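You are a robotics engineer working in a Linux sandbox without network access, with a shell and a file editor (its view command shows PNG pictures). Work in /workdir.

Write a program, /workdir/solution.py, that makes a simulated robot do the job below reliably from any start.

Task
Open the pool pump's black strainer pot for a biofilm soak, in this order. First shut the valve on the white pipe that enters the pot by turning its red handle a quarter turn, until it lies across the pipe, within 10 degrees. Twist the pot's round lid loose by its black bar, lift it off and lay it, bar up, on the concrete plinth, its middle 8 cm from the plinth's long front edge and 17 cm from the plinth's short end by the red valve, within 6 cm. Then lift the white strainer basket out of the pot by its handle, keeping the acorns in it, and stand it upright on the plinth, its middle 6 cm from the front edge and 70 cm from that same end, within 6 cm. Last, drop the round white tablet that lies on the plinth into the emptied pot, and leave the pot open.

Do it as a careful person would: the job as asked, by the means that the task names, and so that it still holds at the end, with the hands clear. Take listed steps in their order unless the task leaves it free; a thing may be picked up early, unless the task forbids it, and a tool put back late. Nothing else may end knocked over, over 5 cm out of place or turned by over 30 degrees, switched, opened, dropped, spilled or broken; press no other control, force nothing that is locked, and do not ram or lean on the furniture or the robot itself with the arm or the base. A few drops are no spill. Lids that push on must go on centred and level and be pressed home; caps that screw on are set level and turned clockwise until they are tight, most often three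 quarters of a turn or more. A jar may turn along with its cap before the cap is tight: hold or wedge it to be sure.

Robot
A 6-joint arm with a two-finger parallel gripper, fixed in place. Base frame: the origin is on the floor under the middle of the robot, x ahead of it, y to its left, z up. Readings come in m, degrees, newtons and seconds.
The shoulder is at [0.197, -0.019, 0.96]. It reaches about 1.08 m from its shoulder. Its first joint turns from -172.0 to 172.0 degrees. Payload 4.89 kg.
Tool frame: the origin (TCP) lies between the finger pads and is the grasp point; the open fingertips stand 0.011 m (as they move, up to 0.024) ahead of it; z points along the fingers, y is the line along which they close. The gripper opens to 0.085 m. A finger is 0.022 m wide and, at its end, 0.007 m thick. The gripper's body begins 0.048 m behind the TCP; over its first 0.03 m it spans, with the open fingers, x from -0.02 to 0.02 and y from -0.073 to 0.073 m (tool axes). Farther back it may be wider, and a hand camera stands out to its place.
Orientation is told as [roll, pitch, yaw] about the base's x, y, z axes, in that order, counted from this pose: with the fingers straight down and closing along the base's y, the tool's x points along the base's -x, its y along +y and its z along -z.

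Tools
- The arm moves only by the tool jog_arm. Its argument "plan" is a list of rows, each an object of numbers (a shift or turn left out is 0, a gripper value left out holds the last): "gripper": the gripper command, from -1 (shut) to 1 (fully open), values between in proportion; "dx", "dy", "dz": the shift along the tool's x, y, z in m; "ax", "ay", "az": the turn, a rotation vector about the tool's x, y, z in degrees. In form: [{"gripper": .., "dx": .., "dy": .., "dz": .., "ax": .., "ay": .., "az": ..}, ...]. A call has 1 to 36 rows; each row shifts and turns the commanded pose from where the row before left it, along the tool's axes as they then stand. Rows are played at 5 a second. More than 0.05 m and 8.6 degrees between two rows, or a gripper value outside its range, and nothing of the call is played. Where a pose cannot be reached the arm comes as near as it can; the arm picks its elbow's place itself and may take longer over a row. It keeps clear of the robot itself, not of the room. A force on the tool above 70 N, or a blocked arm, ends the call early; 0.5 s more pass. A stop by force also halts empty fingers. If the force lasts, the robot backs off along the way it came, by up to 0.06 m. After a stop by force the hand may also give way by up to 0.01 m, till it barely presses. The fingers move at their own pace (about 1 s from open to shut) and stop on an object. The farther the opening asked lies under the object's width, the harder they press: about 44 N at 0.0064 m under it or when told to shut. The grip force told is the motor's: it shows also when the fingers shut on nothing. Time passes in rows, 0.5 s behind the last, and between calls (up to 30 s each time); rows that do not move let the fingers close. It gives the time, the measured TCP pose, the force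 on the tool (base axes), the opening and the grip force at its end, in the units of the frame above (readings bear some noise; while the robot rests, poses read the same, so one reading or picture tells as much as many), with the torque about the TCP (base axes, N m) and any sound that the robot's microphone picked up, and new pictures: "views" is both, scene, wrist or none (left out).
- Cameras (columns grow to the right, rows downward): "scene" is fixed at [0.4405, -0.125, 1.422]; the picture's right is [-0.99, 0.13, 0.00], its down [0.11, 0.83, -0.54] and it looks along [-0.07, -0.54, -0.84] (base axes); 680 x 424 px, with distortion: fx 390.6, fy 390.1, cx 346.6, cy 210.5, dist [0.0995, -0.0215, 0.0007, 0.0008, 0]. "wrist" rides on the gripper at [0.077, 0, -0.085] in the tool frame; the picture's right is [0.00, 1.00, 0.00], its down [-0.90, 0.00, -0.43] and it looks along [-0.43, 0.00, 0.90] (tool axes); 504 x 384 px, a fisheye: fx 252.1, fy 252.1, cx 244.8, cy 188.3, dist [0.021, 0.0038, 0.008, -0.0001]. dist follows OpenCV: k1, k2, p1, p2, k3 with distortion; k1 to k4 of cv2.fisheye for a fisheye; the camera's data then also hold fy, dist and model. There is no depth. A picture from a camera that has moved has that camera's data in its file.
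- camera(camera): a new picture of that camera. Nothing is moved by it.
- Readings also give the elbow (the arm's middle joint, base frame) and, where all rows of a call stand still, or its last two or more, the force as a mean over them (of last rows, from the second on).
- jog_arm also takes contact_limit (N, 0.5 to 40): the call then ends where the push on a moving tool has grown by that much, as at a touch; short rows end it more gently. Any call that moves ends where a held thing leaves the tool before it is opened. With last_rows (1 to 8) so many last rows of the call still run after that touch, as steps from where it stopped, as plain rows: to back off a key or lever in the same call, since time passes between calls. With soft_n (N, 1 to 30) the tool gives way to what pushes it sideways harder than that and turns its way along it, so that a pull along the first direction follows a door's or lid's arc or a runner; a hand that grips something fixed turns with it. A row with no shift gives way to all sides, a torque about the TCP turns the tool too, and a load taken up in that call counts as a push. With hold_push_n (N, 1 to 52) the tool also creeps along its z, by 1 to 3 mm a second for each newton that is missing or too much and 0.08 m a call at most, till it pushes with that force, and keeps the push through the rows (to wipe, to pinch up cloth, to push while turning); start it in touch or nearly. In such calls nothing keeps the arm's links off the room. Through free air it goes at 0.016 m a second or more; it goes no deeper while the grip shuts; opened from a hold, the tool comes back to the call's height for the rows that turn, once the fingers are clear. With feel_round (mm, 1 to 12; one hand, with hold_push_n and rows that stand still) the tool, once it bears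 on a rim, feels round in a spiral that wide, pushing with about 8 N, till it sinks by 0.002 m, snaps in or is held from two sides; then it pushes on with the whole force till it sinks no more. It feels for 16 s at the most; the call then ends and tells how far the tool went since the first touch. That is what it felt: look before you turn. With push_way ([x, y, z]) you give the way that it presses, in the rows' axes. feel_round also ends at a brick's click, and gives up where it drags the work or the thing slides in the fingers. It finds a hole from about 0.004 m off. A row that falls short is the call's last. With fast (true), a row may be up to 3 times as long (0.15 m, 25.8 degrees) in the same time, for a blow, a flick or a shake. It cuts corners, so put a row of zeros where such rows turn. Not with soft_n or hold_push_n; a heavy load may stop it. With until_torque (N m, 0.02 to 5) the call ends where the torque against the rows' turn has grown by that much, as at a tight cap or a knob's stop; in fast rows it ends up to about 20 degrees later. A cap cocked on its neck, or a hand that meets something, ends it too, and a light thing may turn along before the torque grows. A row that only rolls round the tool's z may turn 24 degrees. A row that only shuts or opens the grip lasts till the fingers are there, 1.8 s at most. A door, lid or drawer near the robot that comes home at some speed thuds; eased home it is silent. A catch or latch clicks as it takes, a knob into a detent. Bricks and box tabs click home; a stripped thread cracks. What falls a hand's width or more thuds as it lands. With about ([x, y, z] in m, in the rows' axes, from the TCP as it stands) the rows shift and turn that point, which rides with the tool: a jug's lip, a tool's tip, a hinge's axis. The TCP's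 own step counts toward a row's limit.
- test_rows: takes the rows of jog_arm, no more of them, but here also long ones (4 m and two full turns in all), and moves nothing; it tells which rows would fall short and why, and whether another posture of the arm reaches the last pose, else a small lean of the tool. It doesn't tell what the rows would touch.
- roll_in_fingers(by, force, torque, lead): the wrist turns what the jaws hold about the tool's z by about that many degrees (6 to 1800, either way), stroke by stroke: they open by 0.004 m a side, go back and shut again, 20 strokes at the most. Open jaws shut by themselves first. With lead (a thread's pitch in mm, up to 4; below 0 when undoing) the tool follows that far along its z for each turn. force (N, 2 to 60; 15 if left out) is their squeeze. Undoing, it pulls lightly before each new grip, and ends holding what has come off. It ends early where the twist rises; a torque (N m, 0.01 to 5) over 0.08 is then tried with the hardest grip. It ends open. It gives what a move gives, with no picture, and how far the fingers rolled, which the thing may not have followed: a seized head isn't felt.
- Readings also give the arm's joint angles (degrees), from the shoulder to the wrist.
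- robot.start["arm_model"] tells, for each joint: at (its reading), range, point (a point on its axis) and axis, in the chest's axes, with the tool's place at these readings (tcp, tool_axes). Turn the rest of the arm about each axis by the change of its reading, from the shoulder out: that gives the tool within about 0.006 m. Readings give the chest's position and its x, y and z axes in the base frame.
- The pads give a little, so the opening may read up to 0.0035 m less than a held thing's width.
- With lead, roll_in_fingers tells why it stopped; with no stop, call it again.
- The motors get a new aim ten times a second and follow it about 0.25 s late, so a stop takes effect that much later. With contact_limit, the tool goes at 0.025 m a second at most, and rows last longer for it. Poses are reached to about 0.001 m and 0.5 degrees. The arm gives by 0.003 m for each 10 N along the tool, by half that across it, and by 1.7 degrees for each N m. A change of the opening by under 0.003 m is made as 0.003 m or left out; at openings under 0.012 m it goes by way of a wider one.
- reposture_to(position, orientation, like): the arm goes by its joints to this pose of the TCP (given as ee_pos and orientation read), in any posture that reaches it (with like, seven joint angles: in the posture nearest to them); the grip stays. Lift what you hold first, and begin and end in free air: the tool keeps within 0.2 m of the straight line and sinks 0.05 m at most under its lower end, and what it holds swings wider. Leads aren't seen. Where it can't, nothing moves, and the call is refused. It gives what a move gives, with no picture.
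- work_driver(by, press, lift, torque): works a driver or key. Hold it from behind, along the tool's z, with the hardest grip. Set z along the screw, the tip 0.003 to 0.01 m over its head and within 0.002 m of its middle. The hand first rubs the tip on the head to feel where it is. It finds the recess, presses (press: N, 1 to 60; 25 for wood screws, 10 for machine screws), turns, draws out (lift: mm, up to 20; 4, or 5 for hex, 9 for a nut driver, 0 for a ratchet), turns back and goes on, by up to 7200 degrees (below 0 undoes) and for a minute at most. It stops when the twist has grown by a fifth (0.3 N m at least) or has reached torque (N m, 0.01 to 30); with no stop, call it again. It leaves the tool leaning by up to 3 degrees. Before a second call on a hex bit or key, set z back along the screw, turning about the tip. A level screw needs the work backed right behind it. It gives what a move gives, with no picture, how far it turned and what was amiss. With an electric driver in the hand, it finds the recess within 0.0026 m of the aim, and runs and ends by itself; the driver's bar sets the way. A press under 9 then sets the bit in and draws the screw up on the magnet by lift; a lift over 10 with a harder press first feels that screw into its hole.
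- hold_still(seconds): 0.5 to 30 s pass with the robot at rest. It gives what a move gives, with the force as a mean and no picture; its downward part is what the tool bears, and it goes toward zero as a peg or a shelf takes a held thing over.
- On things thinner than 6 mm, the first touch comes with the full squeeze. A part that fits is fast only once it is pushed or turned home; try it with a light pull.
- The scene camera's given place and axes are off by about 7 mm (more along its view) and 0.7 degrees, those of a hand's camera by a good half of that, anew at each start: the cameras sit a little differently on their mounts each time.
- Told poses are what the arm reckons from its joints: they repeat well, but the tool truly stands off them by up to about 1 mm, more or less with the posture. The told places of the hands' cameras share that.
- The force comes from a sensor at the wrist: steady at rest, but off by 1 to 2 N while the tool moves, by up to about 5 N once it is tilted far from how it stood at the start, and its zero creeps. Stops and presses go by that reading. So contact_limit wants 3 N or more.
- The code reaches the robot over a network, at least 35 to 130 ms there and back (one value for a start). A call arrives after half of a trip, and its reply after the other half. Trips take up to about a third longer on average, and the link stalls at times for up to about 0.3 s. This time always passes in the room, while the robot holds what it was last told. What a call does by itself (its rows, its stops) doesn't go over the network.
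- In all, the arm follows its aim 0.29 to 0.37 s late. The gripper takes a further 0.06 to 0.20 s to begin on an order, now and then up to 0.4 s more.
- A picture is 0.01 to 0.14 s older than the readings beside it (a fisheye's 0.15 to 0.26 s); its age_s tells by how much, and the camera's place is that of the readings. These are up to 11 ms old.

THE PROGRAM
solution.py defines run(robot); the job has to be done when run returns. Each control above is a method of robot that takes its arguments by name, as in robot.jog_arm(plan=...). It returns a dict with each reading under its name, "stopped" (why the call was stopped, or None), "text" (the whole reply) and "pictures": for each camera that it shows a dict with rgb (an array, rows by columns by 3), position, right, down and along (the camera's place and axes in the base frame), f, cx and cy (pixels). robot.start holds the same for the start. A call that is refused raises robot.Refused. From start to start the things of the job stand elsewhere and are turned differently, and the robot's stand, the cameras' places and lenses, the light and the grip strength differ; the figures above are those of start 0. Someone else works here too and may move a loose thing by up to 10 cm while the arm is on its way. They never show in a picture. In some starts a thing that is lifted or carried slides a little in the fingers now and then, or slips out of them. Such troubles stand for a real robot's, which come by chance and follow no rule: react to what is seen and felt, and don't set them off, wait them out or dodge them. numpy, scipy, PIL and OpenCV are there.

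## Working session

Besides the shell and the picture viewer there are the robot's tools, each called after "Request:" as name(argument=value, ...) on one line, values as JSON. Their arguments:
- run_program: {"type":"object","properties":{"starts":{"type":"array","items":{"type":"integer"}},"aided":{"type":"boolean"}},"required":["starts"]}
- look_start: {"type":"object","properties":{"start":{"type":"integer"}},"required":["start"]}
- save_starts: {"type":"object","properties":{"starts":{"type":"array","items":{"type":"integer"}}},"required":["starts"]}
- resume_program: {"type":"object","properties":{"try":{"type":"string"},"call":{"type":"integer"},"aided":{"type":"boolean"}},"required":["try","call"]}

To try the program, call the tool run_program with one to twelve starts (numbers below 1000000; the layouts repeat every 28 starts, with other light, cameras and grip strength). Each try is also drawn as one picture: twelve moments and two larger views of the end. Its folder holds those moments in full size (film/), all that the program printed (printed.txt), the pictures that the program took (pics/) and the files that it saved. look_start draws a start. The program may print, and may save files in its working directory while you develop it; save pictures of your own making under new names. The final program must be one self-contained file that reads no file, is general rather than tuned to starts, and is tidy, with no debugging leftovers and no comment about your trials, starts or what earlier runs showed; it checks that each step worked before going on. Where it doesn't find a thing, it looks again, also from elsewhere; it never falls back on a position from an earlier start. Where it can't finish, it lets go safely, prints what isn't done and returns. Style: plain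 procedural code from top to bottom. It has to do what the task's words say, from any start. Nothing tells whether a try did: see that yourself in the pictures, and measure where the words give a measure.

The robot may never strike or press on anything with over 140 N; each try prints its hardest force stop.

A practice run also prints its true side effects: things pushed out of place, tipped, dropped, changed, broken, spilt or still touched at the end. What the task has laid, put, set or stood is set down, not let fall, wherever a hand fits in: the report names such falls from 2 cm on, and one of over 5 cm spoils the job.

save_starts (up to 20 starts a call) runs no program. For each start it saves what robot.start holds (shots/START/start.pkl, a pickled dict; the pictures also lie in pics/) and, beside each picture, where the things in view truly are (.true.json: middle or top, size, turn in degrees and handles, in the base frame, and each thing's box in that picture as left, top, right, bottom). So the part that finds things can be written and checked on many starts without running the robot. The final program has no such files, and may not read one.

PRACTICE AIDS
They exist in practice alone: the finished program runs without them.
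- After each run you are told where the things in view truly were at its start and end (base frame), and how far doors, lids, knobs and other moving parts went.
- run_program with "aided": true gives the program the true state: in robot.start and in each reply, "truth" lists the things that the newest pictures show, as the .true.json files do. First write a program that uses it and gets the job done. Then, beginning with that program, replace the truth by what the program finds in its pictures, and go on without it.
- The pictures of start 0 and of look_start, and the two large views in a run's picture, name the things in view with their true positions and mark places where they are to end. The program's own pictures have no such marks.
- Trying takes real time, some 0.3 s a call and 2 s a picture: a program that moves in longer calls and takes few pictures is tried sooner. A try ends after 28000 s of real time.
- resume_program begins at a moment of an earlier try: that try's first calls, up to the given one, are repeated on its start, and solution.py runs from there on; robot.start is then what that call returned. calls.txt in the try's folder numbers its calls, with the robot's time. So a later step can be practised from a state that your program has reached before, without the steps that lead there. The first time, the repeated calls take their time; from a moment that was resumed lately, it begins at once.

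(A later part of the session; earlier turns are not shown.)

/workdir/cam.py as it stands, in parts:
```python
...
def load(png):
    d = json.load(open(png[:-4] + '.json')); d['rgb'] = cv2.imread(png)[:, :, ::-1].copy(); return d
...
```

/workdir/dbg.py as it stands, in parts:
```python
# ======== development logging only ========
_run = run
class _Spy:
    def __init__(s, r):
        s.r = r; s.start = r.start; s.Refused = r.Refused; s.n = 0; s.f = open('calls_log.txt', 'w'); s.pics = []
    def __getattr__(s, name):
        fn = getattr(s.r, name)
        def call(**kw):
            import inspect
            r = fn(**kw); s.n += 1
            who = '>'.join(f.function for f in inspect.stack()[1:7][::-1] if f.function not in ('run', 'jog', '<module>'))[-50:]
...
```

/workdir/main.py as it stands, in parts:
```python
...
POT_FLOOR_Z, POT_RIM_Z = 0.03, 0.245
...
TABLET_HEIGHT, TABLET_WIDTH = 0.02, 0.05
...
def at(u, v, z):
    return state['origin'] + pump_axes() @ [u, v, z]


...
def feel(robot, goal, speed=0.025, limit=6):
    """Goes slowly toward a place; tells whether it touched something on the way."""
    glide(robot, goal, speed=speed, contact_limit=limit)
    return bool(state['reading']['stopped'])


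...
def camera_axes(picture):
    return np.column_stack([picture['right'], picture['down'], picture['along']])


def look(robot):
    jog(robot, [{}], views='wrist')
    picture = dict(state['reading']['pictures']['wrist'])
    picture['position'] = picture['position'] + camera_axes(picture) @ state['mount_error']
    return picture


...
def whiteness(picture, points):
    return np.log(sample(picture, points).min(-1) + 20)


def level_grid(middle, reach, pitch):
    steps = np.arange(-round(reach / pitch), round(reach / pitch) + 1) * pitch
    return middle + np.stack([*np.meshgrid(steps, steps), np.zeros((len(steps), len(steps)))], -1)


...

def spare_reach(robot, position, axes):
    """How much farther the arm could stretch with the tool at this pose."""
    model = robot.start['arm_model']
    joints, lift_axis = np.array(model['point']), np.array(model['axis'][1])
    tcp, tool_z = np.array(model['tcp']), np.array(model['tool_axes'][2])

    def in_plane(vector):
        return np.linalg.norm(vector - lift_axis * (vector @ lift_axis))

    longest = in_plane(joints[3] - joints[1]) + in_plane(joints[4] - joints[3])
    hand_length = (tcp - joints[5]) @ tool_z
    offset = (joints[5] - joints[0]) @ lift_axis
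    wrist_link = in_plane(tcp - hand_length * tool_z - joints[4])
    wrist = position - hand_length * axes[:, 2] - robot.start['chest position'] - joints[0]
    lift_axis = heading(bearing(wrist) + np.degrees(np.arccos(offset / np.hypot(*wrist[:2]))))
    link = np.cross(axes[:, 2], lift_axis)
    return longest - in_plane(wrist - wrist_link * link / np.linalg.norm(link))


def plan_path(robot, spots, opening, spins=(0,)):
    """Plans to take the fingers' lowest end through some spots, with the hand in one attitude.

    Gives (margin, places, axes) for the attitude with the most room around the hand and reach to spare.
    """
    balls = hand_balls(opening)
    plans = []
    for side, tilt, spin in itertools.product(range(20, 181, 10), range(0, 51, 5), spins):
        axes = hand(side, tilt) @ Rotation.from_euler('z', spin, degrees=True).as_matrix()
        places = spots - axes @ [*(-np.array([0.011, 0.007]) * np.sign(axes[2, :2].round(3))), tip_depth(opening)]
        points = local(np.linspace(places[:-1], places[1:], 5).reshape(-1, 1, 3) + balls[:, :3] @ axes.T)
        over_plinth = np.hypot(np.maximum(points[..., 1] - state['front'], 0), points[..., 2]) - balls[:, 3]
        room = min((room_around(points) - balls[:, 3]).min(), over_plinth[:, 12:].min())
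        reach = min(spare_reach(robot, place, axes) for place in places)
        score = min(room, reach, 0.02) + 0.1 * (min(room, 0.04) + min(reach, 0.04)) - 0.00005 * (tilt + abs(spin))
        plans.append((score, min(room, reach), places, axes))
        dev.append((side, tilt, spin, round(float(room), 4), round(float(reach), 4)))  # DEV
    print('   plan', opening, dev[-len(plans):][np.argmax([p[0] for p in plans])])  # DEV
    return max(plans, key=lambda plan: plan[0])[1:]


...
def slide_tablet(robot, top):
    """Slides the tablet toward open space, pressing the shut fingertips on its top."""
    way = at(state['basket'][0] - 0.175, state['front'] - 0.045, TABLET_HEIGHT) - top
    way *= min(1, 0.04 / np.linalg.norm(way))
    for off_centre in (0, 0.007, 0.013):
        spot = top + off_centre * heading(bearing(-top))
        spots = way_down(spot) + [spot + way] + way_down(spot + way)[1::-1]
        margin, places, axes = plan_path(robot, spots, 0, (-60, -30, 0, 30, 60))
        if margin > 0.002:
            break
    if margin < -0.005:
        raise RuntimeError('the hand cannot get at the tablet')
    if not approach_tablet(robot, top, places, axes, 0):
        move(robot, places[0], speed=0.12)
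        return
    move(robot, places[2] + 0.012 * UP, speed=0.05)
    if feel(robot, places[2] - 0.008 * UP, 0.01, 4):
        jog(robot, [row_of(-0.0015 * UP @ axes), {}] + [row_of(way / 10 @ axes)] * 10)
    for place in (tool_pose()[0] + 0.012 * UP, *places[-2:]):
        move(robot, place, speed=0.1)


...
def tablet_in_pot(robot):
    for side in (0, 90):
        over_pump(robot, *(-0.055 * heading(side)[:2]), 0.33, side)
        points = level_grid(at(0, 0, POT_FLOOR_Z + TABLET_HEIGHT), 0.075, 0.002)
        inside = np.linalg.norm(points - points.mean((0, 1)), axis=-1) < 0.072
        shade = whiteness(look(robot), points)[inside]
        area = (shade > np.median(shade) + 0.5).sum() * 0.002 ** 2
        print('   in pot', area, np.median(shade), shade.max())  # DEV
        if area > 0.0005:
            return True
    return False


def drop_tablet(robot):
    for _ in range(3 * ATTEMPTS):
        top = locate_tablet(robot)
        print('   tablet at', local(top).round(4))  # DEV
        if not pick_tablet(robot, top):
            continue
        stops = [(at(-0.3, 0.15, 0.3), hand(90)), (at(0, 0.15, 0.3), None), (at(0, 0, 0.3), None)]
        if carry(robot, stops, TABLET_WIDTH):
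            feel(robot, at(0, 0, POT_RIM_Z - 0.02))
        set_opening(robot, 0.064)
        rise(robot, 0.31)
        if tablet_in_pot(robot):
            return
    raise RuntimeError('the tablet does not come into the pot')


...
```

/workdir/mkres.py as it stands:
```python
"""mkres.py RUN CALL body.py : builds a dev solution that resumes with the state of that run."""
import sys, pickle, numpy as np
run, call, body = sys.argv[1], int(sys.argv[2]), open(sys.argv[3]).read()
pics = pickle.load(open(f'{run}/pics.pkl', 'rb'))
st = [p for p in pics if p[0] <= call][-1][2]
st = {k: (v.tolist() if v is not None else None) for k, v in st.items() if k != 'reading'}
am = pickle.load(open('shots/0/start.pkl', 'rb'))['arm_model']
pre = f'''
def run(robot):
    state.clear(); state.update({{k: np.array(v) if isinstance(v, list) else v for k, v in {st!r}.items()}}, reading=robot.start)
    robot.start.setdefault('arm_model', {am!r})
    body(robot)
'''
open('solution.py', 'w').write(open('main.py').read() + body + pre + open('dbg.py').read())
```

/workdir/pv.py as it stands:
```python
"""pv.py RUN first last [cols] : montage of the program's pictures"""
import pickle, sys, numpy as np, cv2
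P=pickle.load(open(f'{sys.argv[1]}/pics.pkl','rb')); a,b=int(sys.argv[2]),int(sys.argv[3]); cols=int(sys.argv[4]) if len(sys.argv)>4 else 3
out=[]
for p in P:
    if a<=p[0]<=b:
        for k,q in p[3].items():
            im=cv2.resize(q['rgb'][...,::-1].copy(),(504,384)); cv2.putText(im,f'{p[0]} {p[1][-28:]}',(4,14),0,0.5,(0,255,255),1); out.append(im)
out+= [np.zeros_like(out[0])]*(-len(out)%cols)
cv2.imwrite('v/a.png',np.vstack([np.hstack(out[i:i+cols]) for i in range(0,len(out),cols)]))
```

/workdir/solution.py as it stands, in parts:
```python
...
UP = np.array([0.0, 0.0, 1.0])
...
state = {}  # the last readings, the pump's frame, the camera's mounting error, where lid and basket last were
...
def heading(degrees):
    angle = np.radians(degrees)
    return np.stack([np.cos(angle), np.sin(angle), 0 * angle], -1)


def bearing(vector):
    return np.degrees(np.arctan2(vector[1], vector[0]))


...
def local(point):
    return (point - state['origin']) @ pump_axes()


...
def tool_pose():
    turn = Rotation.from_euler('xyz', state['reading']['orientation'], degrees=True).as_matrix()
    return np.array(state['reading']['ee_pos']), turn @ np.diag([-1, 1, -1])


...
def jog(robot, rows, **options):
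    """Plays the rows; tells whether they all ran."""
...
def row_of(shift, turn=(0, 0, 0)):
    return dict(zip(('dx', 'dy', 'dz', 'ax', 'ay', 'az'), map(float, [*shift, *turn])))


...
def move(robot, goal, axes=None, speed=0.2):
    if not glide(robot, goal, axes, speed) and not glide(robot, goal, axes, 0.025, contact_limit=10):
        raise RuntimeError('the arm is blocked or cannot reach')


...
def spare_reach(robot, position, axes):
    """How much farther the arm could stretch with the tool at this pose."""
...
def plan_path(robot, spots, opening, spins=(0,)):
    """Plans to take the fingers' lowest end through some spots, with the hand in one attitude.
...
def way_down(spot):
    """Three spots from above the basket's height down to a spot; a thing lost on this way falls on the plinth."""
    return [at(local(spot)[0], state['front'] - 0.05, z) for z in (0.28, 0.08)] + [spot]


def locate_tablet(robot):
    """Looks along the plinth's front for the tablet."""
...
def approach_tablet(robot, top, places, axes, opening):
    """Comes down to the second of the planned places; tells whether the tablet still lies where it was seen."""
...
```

```bash
cd /workdir && head -28 runs/012_start0/calls_log.txt | cut -c1-300 | sed "s/truth.*('basket'/truth ('basket'/"
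```

```text
1 192.5 locate_tablet>over_pump>travel>move>glide 1 [-0.38    0.1907  0.31  ] [-0.3, 0.2, -45.2] F [0.6, -0.3, -1.8] T [0.04, 0.1, 0.0] gap 0.0715 0.1 el 41.1 -56.6  
2 193.4 body>drop_tablet>locate_tablet>look 1 [-0.3798  0.1907  0.3099] [-0.3, 0.2, -45.2] F [0.8, -0.4, -1.6] T [0.05, 0.13, -0.01] gap 0.0715 0.0 el 41.1 -56.6  
      truth ('basket', [-0.258, 0.157, 0.098], 134.0, 0), ('tablet', [-0.467, 0.118, 0.009], -55.0, 0)]
3 197.5 ck_tablet>slide_tablet>approach_tablet>set_opening 1 [-0.3798  0.1907  0.3099] [-0.3, 0.2, -45.2] F [0.6, -0.4, -1.7] T [0.05, 0.12, 0.0] gap 0.0 31.3 el 41.1 -56.6  
4 199.9 ick_tablet>slide_tablet>approach_tablet>move>glide 8 [-0.4473  0.1505  0.305 ] [-40.7, -20.8, -7.7] F [1.6, 0.9, -2.1] T [-0.25, 0.08, -0.21] gap 0.0 31.5 el 57.6 -84.1  
5 202.4 ick_tablet>slide_tablet>approach_tablet>move>glide 9 [-0.4484  0.1501  0.1056] [-40.6, -20.9, -7.7] F [1.4, 0.8, -2.9] T [-0.32, 0.04, -0.19] gap 0.0 31.3 el 35.7 -84.1  
6 203.3 blet>pick_tablet>slide_tablet>approach_tablet>look 1 [-0.4482  0.1502  0.1055] [-40.6, -20.8, -7.7] F [1.6, 0.6, -2.6] T [-0.29, 0.05, -0.19] gap 0.0 30.9 el 35.8 -84.1  
      truth ('basket', [-0.258, 0.157, 0.098], 134.0, 0), ('tablet', [-0.467, 0.118, 0.009], -55.0, 0)]
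7 205.2 drop_tablet>pick_tablet>slide_tablet>move>glide 6 [-0.4482  0.1333  0.0568] [-40.6, -20.8, -7.7] F [1.0, 0.5, -1.6] T [-0.17, 0.04, -0.17] gap 0.0 31.5 el 16.1 -83.2  
8 207.3 drop_tablet>pick_tablet>slide_tablet>feel>glide 10 [-0.4467  0.1346  0.0466] [-40.6, -20.8, -7.7] F [0.6, 0.3, -2.1] T [-0.22, -0.01, -0.11] gap 0.0 31.4 el 13.1 -83.2  
9 208.2 drop_tablet>pick_tablet>slide_tablet>move>glide 1 [-0.4471  0.1343  0.0588] [-40.7, -20.8, -7.7] F [1.0, 0.4, -2.3] T [-0.24, 0.04, -0.16] gap 0.0 31.1 el 18.2 -83.2  
10 209.4 drop_tablet>pick_tablet>slide_tablet>move>glide 3 [-0.4175  0.1509  0.105 ] [-40.8, -20.8, -7.7] F [0.9, 1.0, -2.1] T [-0.27, 0.01, -0.15] gap 0.0 31.2 el 44.7 -83.2  
11 212.3 drop_tablet>pick_tablet>slide_tablet>move>glide 11 [-0.419   0.1503  0.3048] [-40.6, -20.8, -7.7] F [1.2, 1.5, -1.1] T [-0.23, 0.07, -0.22] gap 0.0 31.4 el 63.6 -83.2  
12 214.7 locate_tablet>over_pump>travel>move>glide 8 [-0.3802  0.1898  0.3096] [0.0, -0.1, -45.5] F [-0.3, 0.5, -1.5] T [-0.08, -0.04, 0.01] gap 0.0 31.1 el 40.9 -56.4  
13 215.6 body>drop_tablet>locate_tablet>look 1 [-0.3804  0.1897  0.3097] [0.0, -0.1, -45.5] F [0.0, 0.3, -1.2] T [-0.06, 0.0, 0.01] gap 0.0 31.7 el 40.9 -56.4  
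      truth ('basket', [-0.258, 0.157, 0.098], 134.0, 0), ('tablet', [-0.467, 0.118, 0.009], -55.0, 0)]
14 218.8 ck_tablet>slide_tablet>approach_tablet>set_opening 1 [-0.3804  0.1897  0.3098] [0.0, -0.1, -45.5] F [0.2, 0.3, -1.2] T [-0.07, 0.02, 0.01] gap 0.0 31.8 el 40.9 -56.4  
15 221.0 ick_tablet>slide_tablet>approach_tablet>move>glide 8 [-0.4468  0.1503  0.3058] [-41.0, -20.3, -7.2] F [0.6, 1.1, -2.5] T [-0.32, -0.01, -0.13] gap 0.0 31.9 el 57.8 -84.6  
16 223.5 ick_tablet>slide_tablet>approach_tablet>move>glide 9 [-0.447   0.1504  0.104 ] [-40.9, -20.4, -7.3] F [1.0, 0.8, -1.6] T [-0.2, 0.03, -0.16] gap 0.0 31.3 el 36.0 -84.5  
17 224.4 blet>pick_tablet>slide_tablet>approach_tablet>look 1 [-0.4471  0.1503  0.1043] [-40.9, -20.4, -7.3] F [1.2, 1.0, -1.6] T [-0.23, 0.04, -0.17] gap 0.0 31.7 el 36.0 -84.5  
      truth ('basket', [-0.258, 0.157, 0.098], 134.0, 0), ('tablet', [-0.467, 0.118, 0.009], -55.0, 0)]
18 226.1 drop_tablet>pick_tablet>slide_tablet>move>glide 5 [-0.4467  0.1338  0.0569] [-40.8, -20.4, -7.3] F [0.5, 0.9, -2.3] T [-0.28, -0.05, -0.1] gap 0.0 31.7 el 17.4 -83.7  
19 228.2 drop_tablet>pick_tablet>slide_tablet>feel>glide 10 [-0.446   0.1346  0.0469] [-40.9, -20.4, -7.3] F [0.7, 0.7, -1.7] T [-0.23, 0.01, -0.14] gap 0.0 31.8 el 13.3 -83.7  
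20 229.1 drop_tablet>pick_tablet>slide_tablet>move>glide 1 [-0.4466  0.1341  0.0589] [-41.0, -20.3, -7.3] F [0.4, 1.2, -2.5] T [-0.33, -0.05, -0.12] gap 0.0 31.4 el 18.7 -83.6  
21 230.4 drop_tablet>pick_tablet>slide_tablet>move>glide 3 [-0.4185  0.1508  0.105 ] [-41.0, -20.3, -7.3] F [1.3, 0.2, -1.5] T [-0.15, 0.06, -0.18] gap 0.0 31.8 el 44.5 -83.7  
22 233.3 drop_tablet>pick_tablet>slide_tablet>move>glide 11 [-0.4187  0.1517  0.3051] [-40.9, -20.4, -7.3] F [0.3, 0.7, -1.8] T [-0.22, -0.04, -0.11] gap 0.0 32.0 el 64.0 -83.8  
23 235.6 locate_tablet>over_pump>travel>move>glide 8 [-0.3803  0.1908  0.3106] [-0.1, -0.2, -45.2] F [1.0, 0.0, -0.6] T [-0.03, 0.16, -0.02] gap 0.0 31.1 el 41.2 -56.8  
24 236.5 body>drop_tablet>locate_tablet>look 1 [-0.3803  0.1908  0.3105] [-0.1, -0.2, -45.1] F [0.8, -0.5, -0.1] T [0.05, 0.13, -0.03] gap 0.0 31.7 el 41.2 -56.8  
```

```bash
cd /workdir && sed -n '98,110p' runs/012_start0/calls.txt; cat > b3.py <<'EOF'

def body(robot):
    top = locate_tablet(robot)
    spot = top + 0.013 * heading(bearing(-top))
    margin, places, axes = plan_path(robot, way_down(spot), 0, (-60, -30, 0, 30, 60))
    approach_tablet(robot, top, places, axes, 0)
    move(robot, places[2] + 0.02 * UP, speed=0.05)
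    for d in (0.01, 0.014, 0.018, 0.022, 0.026, 0.03):
        print(d, spare_reach(robot, tool_pose()[0] - d * UP, axes), robot.test_rows(plan=[row_of(-d * UP @ axes)])['text'][:400])
    for k in range(8):
        jog(robot, [row_of(-0.002 * UP @ axes)] * 2)
        print(local(tool_pose()[0]).round(4), state['reading']['joint angles'], round(spare_reach(robot, *tool_pose()), 4), state['reading']['force'])
    print(state['reading']['text'])
EOF
python3 mkres.py runs/008_start0 100 b3.py; sed -i "s/    body(robot)/    state['basket'] = (-0.258, 0.158); body(robot)/" solution.py
```

```text
98 188.9 s jog_arm
99 190.8 s jog_arm
100 191.6 s jog_arm
101 192.5 s jog_arm
102 193.4 s jog_arm
103 197.5 s jog_arm
104 199.9 s jog_arm
105 202.4 s jog_arm
106 203.3 s jog_arm
107 205.2 s jog_arm
108 207.3 s jog_arm
109 208.2 s jog_arm
110 209.4 s jog_arm
```

Request:
resume_program(try="runs/008_start0", call=100, aided=true)

```text
start 0: the program ran to its end; ended at 212 s after 21 calls; force stops 0; side effects: tablet is still touched; picture: runs/013_start0/film.png
truly, at the start (base frame, m): suction valve middle [0.575, -0.585, 0.648], turned to 0.0 degrees (shut -90.0, open 0.0); strainer lid middle [0.417, -0.743, 0.673], turned 45.0 degrees; pump plinth middle [0.11, -1.171, 0.21], turned 45.0 degrees; strainer basket middle [0.417, -0.743, 0.549], turned 45.0 degrees; pump plinth top [0.095, -0.873, 0.42], turned 45.0 degrees; pool tablet middle [-0.004, -0.955, 0.43], turned -59.0 degrees
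truly, at the end (base frame, m): suction valve middle [0.576, -0.603, 0.648], turned to -86.6 degrees (shut -90.0, open 0.0); strainer lid middle [0.497, -0.475, 0.446], turned 135.0 degrees; pump plinth middle [0.11, -1.171, 0.21], turned 45.0 degrees; strainer basket middle [0.123, -0.812, 0.519], turned 134.0 degrees; pump plinth top [0.095, -0.873, 0.42], turned 45.0 degrees; pool tablet middle [0.002, -0.987, 0.43], turned -55.0 degrees; feed valve middle [-0.143, -1.06, 0.526], turned to 0.0 degrees (shut 0.0, open 90.0); feeder cap middle [-0.092, -1.11, 0.707], turned 45.0 degrees
truly, parts that move: suction valve turns from -90 (shut) to 0 (open) degrees: 0 at the start, -86.6 to 0 on the way, -86.6 at the end; feed valve turns from 0 (shut) to 90 (open) degrees: 0 at the start, 0 to 0 on the way, 0 at the end
   tablet 0.86 [-0.466  0.118  0.02 ]
   plan 0 (60, 45, 0, 0.0275, 0.0012)
   tablet 0.83 [-0.466  0.119  0.02 ]
   shift [-0.0005 -0.0002  0.    ]
0.01 0.005421265094607497 every row is in reach
0.014 0.0035510561632354776 every row is in reach
0.018 0.0016655134601974986 would fall short: row 1 (row 1: joint 2 at its end (1 is at the shoulder); short by 0.004 m and 0.0 degrees; no clear posture reaches the last pose from here)
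0.022 -0.00023525688169223624 would fall short: row 1 (row 1: joint 2 at its end (1 is at the shoulder); short by 0.008 m and 0.0 degrees; no clear posture reaches the last pose from here)
0.026 -0.002151148861521457 would fall short: row 1 (row 1: joint 2 at its end (1 is at the shoulder); short by 0.012 m and 0.0 degrees; no clear posture reaches the last pose from here)
0.03 -0.004082056628342823 would fall short: row 1 (row 1: joint 2 at its end (1 is at the shoulder); short by 0.016 m and 0.0 degrees; no clear posture reaches the last pose from here)
[-0.4531  0.1367  0.0605] [-107.1, 109.6, 0.0, 16.3, 166.1, 68.1, -23.7] 0.0084 [0.8, 0.7, -2.4]
[-0.4534  0.1364  0.0572] [-107.1, 110.8, 0.0, 14.2, 165.2, 68.0, -23.7] 0.0065 [0.9, 0.8, -1.7]
[-0.453   0.1365  0.0522] [-107.1, 112.1, 0.0, 12.0, 164.3, 68.0, -23.7] 0.0045 [1.0, 0.3, -2.1]
[-0.4524  0.1373  0.0493] [-107.1, 112.6, 0.0, 11.5, 164.3, 68.0, -23.7] 0.004 [0.5, 0.7, -1.7]
[-0.4523  0.1372  0.0494] [-107.1, 112.6, 0.0, 11.5, 164.3, 68.0, -23.7] 0.004 [0.6, 0.9, -1.6]
[-0.4506  0.1386  0.0477] [-107.1, 112.2, 0.0, 12.7, 165.2, 68.0, -23.7] 0.0052 [0.6, 0.8, -2.2]
[-0.4505  0.1386  0.0476] [-107.1, 112.2, 0.0, 12.7, 165.1, 68.0, -23.7] 0.0053 [0.6, 0.6, -2.3]
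[-0.4495  0.1392  0.0443] [-107.1, 112.6, 0.0, 12.4, 165.2, 68.0, -23.7] 0.0047 [0.5, 1.2, -1.2]
time_s: 212.4
ee_pos: [-0.0004, -0.9597, 0.4652]
orientation: [0.2, -44.9, -75.4]
force: [0.5, 1.2, -1.2]
ft_torque: [-0.23, -0.02, -0.11]
finger_gap: 0.0
grasp_force: 32.2
joint angles: [-107.1, 112.6, 0.0, 12.4, 165.2, 68.0, -23.7]
elbow: [-0.0492, -0.3768, 0.7972]
joints allow a turn about the tool's z of: [0.0, 0.0]
chest position: [0.0001, 0.0, 0.9599]
chest axes: [[1.0, 0.0, 0.0], [0.0, 1.0, 0.0], [0.0, 0.0, 1.0]]
```

```bash
cd /workdir && python3 - <<'EOF'
s = open('main.py').read()
def between(a, b, new):
    global s
    i, j = s.index(a), s.index(b)
    s = s[:i] + new + s[j:]
between("def spare_reach(", "def plan_path", '''def spare_reach(robot, position, axes):
    """How much farther the arm could stretch with the tool at this pose, its shoulder's end stop included."""
    model = robot.start['arm_model']
    joints, lift_axis = np.array(model['point']), np.array(model['axis'][1])
    tcp, tool_z = np.array(model['tcp']), np.array(model['tool_axes'][2])
    hand_length = (tcp - joints[5]) @ tool_z
    links = np.diff([joints[1], joints[3], joints[4], tcp - hand_length * tool_z], axis=0)
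    upper_arm, forearm, wrist_link = np.linalg.norm(np.cross(links, lift_axis), axis=1)
    offset = (joints[5] - joints[0]) @ lift_axis

    wrist = position - hand_length * axes[:, 2] - robot.start['chest position'] - joints[0]
    outward = bearing(wrist) - np.degrees(np.arcsin(offset / np.hypot(*wrist[:2])))
    link = np.cross(axes[:, 2], heading(outward + 90))
    wrist -= wrist_link * link / np.linalg.norm(link)
    out, up = wrist @ heading(outward), wrist[2]
    droop = min(np.arctan2(out, up), np.radians(model['range'][1][1]))
    return forearm - np.hypot(out - upper_arm * np.sin(droop), up - upper_arm * np.cos(droop))


''')
open('main.py','w').write(s)
EOF
cat > t5.py <<'EOF'
import main as M, pickle, numpy as np, types
from scipy.spatial.transform import Rotation
d=pickle.load(open('shots/0/start.pkl','rb')); R=types.SimpleNamespace(start=d)
ax=Rotation.from_euler('xyz',[0.2,-44.9,-75.4],degrees=True).as_matrix()@np.diag([-1,1,-1])
print(M.spare_reach(R,np.array([-0.0004,-0.9597,0.4652]),ax))
M.state.update(origin=np.r_[0.417,-0.7424,0.4209],yaw=44.7,front=0.196,end=0.43,basket=np.array([-0.245,0.158]))
for uv in ((-0.4665,0.119),(-0.4486,0.147)):
  top=M.at(*uv,0.02)
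  M.plan_path(R,M.way_down(top-0.017*M.UP+0.003*M.heading(M.bearing(-top))),0.068)
  for off in (0,0.007,0.013,0.016):
    M.plan_path(R,M.way_down(top+off*M.heading(M.bearing(-top))),0,(-90,-60,-30,0,30,60))
EOF
python3 t5.py
```

```text
-0.0009907359440375907
   plan 0.068 (50, 40, 0, 0.0072, -0.0251)
   plan 0 (50, 40, 0, 0.0128, -0.0113)
   plan 0 (60, 40, 0, 0.0384, -0.0075)
   plan 0 (60, 40, 0, 0.0378, -0.0023)
   plan 0 (60, 40, 0, 0.0376, 0.0002)
   plan 0.068 (50, 35, 0, 0.0131, 0.0017)
   plan 0 (50, 40, 0, 0.0179, 0.016)
   plan 0 (60, 40, 0, 0.0317, 0.0198)
   plan 0 (60, 35, 0, 0.0307, 0.0242)
   plan 0 (70, 35, 0, 0.0352, 0.0221)
```

```bash
cd /workdir && sed -i 's/for off_centre in (0, 0.007, 0.013):/for off_centre in (0, 0.007, 0.012, 0.017):/; s/        if margin > 0.002:/        if margin > 0.001:/; s/    if margin < -0.005:/    if margin < -0.003:/' main.py && cat > b2.py <<'EOF'

def body(robot):
    global ATTEMPTS
    ATTEMPTS = 2
    try: drop_tablet(robot)
    except RuntimeError as e: print(e)
EOF
python3 mkres.py runs/008_start0 100 b2.py; sed -i "s/    body(robot)/    state['basket'] = (-0.258, 0.158); body(robot)/" solution.py
```

```text
(no output)
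```

Request:
resume_program(try="runs/008_start0", call=100, aided=true)

```text
start 0: the program ran to its end; ended at 261 s after 33 calls; force stops 0; side effects: none; picture: runs/014_start0/film.png
truly, at the start (base frame, m): suction valve middle [0.575, -0.585, 0.648], turned to 0.0 degrees (shut -90.0, open 0.0); strainer lid middle [0.417, -0.743, 0.673], turned 45.0 degrees; pump plinth middle [0.11, -1.171, 0.21], turned 45.0 degrees; strainer basket middle [0.417, -0.743, 0.549], turned 45.0 degrees; pump plinth top [0.095, -0.873, 0.42], turned 45.0 degrees; pool tablet middle [-0.004, -0.955, 0.43], turned -59.0 degrees
truly, at the end (base frame, m): suction valve middle [0.576, -0.603, 0.648], turned to -86.6 degrees (shut -90.0, open 0.0); strainer lid middle [0.497, -0.475, 0.446], turned 135.0 degrees; pump plinth middle [0.11, -1.171, 0.21], turned 45.0 degrees; strainer basket middle [0.123, -0.812, 0.519], turned 134.0 degrees; pool tablet middle [0.421, -0.684, 0.475], turned 171.0 degrees; strainer pot top [0.417, -0.743, 0.45], turned 45.0 degrees; acorn middle [0.16, -0.806, 0.432], turned 34.0 degrees
truly, parts that move: suction valve turns from -90 (shut) to 0 (open) degrees: 0 at the start, -86.6 to 0 on the way, -86.6 at the end; feed valve turns from 0 (shut) to 90 (open) degrees: 0 at the start, 0 to 0 on the way, 0 at the end
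   tablet 0.86 [-0.466  0.118  0.02 ]
   tablet at [-0.4663  0.1192  0.02  ]
   plan 0.068 (60, 40, 0, 0.0217, -0.0268)
   plan 0 (50, 40, 0, 0.0023, -0.0111)
   plan 0 (50, 40, 0, 0.0025, -0.0051)
   plan 0 (50, 40, 0, -0.001, -0.0008)
   plan 0 (60, 40, -60, 0.0135, 0.0029)
   tablet 0.85 [-0.466  0.119  0.02 ]
   shift [ 0.0001 -0.0002  0.    ]
   tablet 0.88 [-0.438  0.147  0.02 ]
   tablet at [-0.4379  0.147   0.02  ]
   plan 0.068 (60, 35, 0, 0.016, 0.0069)
   tablet 0.82 [-0.438  0.147  0.02 ]
   shift [0.0002 0.0005 0.    ]
   !! 28 body>drop_tablet>set_opening None ['heard: thud']
   in pot 0.000288 3.756328 4.4395676
   in pot 0.0005239999999999999 3.711283 4.459693
```

```bash
cd /workdir && cut -c1-200 runs/014_start0/calls_log.txt | sed -n '8,16p' | sed "s/truth.*('basket'/truth ('basket'/"; python3 pv.py runs/014_start0 0 40
```

```text
      truth ('basket', [-0.258, 0.157, 0.098], 134.0, 0), ('tablet', [-0.467, 0.118, 0.009], -55.0, 0)]
7 205.8 drop_tablet>pick_tablet>slide_tablet>move>glide 6 [-0.4466  0.1338  0.0573] [-36.1, -18.8, -9.1] F [1.0, 0.2, -1.8] T [-0.18, 0.04, -0.16] gap 0.0 31.8 el 18.6 -84.5  
8 208.3 drop_tablet>pick_tablet>slide_tablet>feel>glide 10 [-0.4462  0.1339  0.044 ] [-36.1, -18.8, -9.1] F [1.2, 0.9, -1.2] T [-0.2, 0.09, -0.16] gap 0.0 31.4 el 12.3 -84.5  stopped in row 9: the for
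9 211.4 body>drop_tablet>pick_tablet>slide_tablet 12 [-0.4172  0.1619  0.044 ] [-36.3, -18.8, -9.0] F [0.8, -0.5, 1.3] T [-0.25, 0.03, -0.13] gap 0.0 32.1 el 36.6 -85.1  
10 212.3 drop_tablet>pick_tablet>slide_tablet>move>glide 1 [-0.4168  0.1621  0.0538] [-36.1, -18.8, -9.1] F [0.8, 1.5, -1.3] T [-0.27, 0.03, -0.17] gap 0.0 31.6 el 38.8 -85.1  
11 213.6 drop_tablet>pick_tablet>slide_tablet>move>glide 3 [-0.4172  0.1483  0.1062] [-36.1, -18.8, -9.1] F [0.8, 0.1, -2.1] T [-0.18, 0.02, -0.13] gap 0.0 31.4 el 44.5 -84.4  
12 216.3 drop_tablet>pick_tablet>slide_tablet>move>glide 10 [-0.4176  0.149   0.3063] [-36.1, -18.8, -9.1] F [0.8, 0.4, -2.2] T [-0.22, 0.03, -0.13] gap 0.0 32.1 el 62.2 -84.4  
13 218.6 locate_tablet>over_pump>travel>move>glide 8 [-0.3791  0.1896  0.3101] [0.2, 0.3, -45.6] F [0.1, -0.2, -0.8] T [0.02, 0.03, 0.0] gap 0.0 32.0 el 40.3 -56.1  
14 219.5 body>drop_tablet>locate_tablet>look 1 [-0.3802  0.1893  0.3102] [0.2, 0.3, -45.6] F [-0.6, 0.0, -0.4] T [-0.02, -0.08, 0.0] gap 0.0 31.6 el 40.1 -56.2  
```

View /workdir/v/a.png

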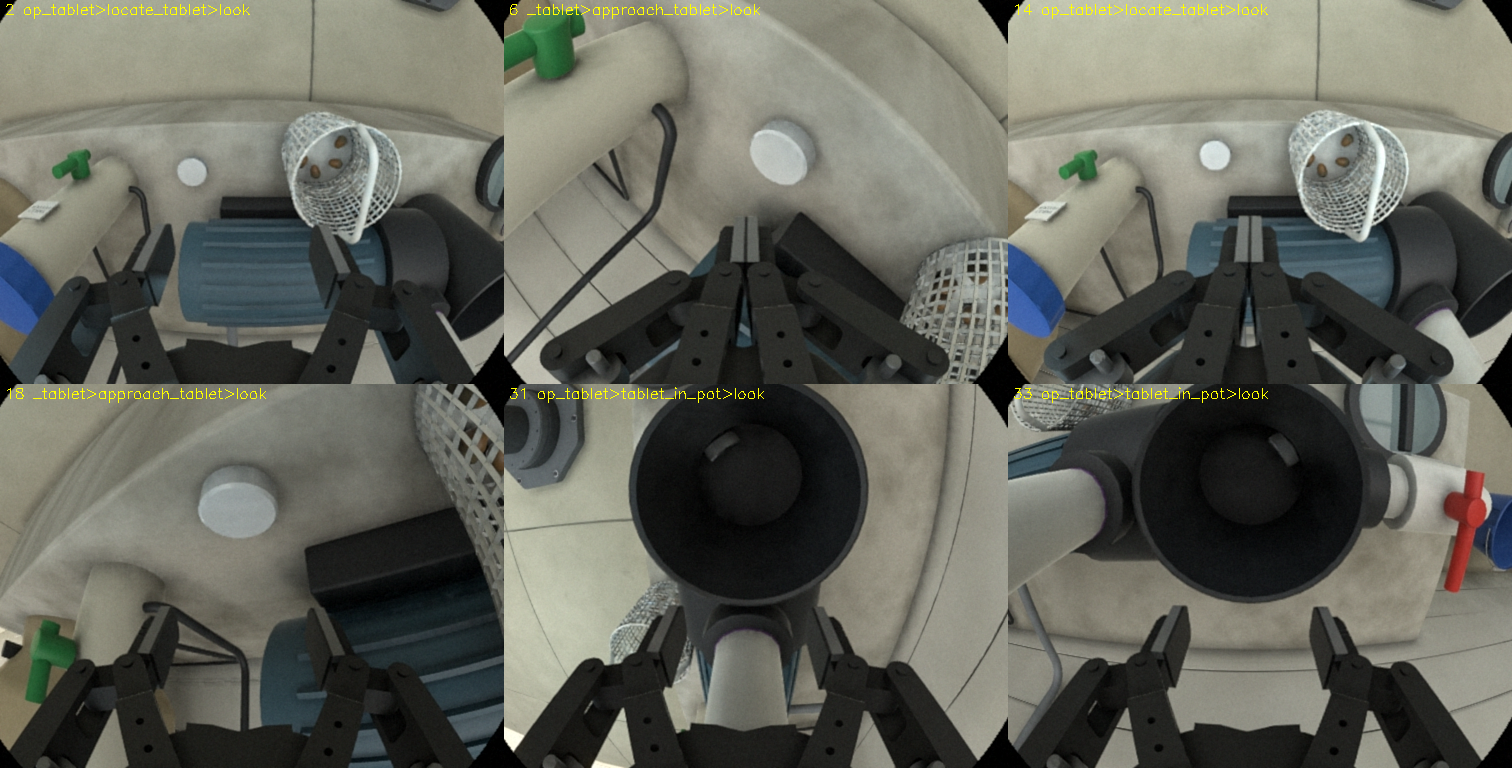

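```bash
cd /workdir && python3 - <<'EOF'
s = open('main.py').read()
def rep(a, b):
    global s
    assert s.count(a) == 1, (s.count(a), a)
    s = s.replace(a, b)
rep("""        spots = way_down(spot) + [spot + way] + way_down(spot + way)[1::-1]
        margin, places, axes = plan_path(robot, spots, 0, (-60, -30, 0, 30, 60))
""", """        margin, places, axes = plan_path(robot, way_down(spot) + [spot + way], 0, (-60, -30, 0, 30, 60))
""")
rep("""    if not approach_tablet(robot, top, places, axes, 0):
        move(robot, places[0], speed=0.12)
        return
    move(robot, places[2] + 0.012 * UP, speed=0.05)
    if feel(robot, places[2] - 0.008 * UP, 0.01, 4):
        jog(robot, [row_of(-0.0015 * UP @ axes), {}] + [row_of(way / 10 @ axes)] * 10)
    for place in (tool_pose()[0] + 0.012 * UP, *places[-2:]):
        move(robot, place, speed=0.1)
""", """    if approach_tablet(robot, top, places, axes, 0):
        move(robot, places[2] + 0.012 * UP, speed=0.05)
        if feel(robot, places[2] - 0.008 * UP, 0.01, 4):
            jog(robot, [row_of(-0.0015 * UP @ axes), {}] + [row_of(way / 10 @ axes)] * 10)
        move(robot, tool_pose()[0] + 0.015 * UP, speed=0.05)
        move(robot, places[1], speed=0.08)
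    move(robot, places[0], speed=0.12)
""")
rep("""        points = level_grid(at(0, 0, POT_FLOOR_Z + TABLET_HEIGHT), 0.075, 0.002)
        inside = np.linalg.norm(points - points.mean((0, 1)), axis=-1) < 0.072
        shade = whiteness(look(robot), points)[inside]
        area = (shade > np.median(shade) + 0.5).sum() * 0.002 ** 2
""", """        points = level_grid(at(0, 0, POT_FLOOR_Z + TABLET_HEIGHT), 0.085, 0.002)
        inside = np.linalg.norm(points - points.mean((0, 1)), axis=-1) < 0.085
        shade = cv2.GaussianBlur(whiteness(look(robot), points), (0, 0), 1.0)[inside]
        area = (shade > np.percentile(shade, 70) + 0.25).sum() * 0.002 ** 2
""")
rep("if area > 0.0005:", "if area > 0.0004:")
rep("feel(robot, at(0, 0, POT_RIM_Z - 0.02))", "feel(robot, at(0, 0, POT_RIM_Z - 0.035))")
open('main.py','w').write(s)
d = open('dbg.py').read()
d = d.replace("_run = run\n", """_run = run
import builtins
_log = open('calls_log.txt', 'w')
def print(*a, **k):
    if 'file' in k: return builtins.print(*a, **k)
    builtins.print(*a, file=_log, flush=True)
    t = str(a[0])
    if t.startswith(('Stopped', '   tablet at', '   plan', '   down', '   in pot')) or t.startswith('   !!') and 'thud' not in str(a[-1]) or not t.startswith(('   ', 'Done')): builtins.print(*a)
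""").replace("s.f = open('calls_log.txt', 'w')", "s.f = _log")
open('dbg.py','w').write(d)
EOF
cat main.py dbg.py > solution.py; python3 - <<'EOF'
import sys; sys.path.insert(0,'/workdir')
import pickle, numpy as np, main as M, cv2, glob
for r in sorted(glob.glob('/workdir/runs/01[04]_start*')):
    for n,who,st,pics,T in pickle.load(open(r+'/pics.pkl','rb')):
        if 'in_pot' in who:
            M.state.update(st); p=dict(pics['wrist']); p['position']=p['position']+M.camera_axes(p)@st['mount_error']
            points = M.level_grid(M.at(0, 0, 0.05), 0.085, 0.002)
            inside = np.linalg.norm(points - points.mean((0, 1)), axis=-1) < 0.085
            shade = cv2.GaussianBlur(M.whiteness(p, points), (0, 0), 1.0)[inside]
            print(r[-12:], ((shade > np.percentile(shade, 70) + 0.25).sum() * 4e-6).round(5), np.percentile(shade,[10,50,70,80,85,99]).round(2))
EOF
```

```text
s/010_start1 0.00213 [3.29 3.48 3.56 3.59 3.62 4.41]
/010_start12 0.00203 [3.37 3.75 3.87 3.92 3.96 4.71]
/010_start18 0.00198 [3.33 3.54 3.63 3.67 3.69 4.42]
s/010_start4 0.00235 [3.11 3.17 3.21 3.27 3.33 4.32]
s/010_start5 0.00183 [3.13 3.34 3.43 3.46 3.48 4.2 ]
s/010_start6 0.00214 [3.23 3.49 3.56 3.59 3.62 4.46]
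s/010_start7 0.00185 [3.22 3.49 3.62 3.65 3.67 4.37]
s/010_start8 0.00197 [3.21 3.39 3.5  3.55 3.58 4.52]
s/010_start9 0.00195 [3.27 3.63 3.72 3.75 3.76 4.52]
s/014_start0 0.00066 [3.29 3.7  3.78 3.8  3.81 4.26]
s/014_start0 0.00079 [3.23 3.64 3.74 3.77 3.78 4.27]
```

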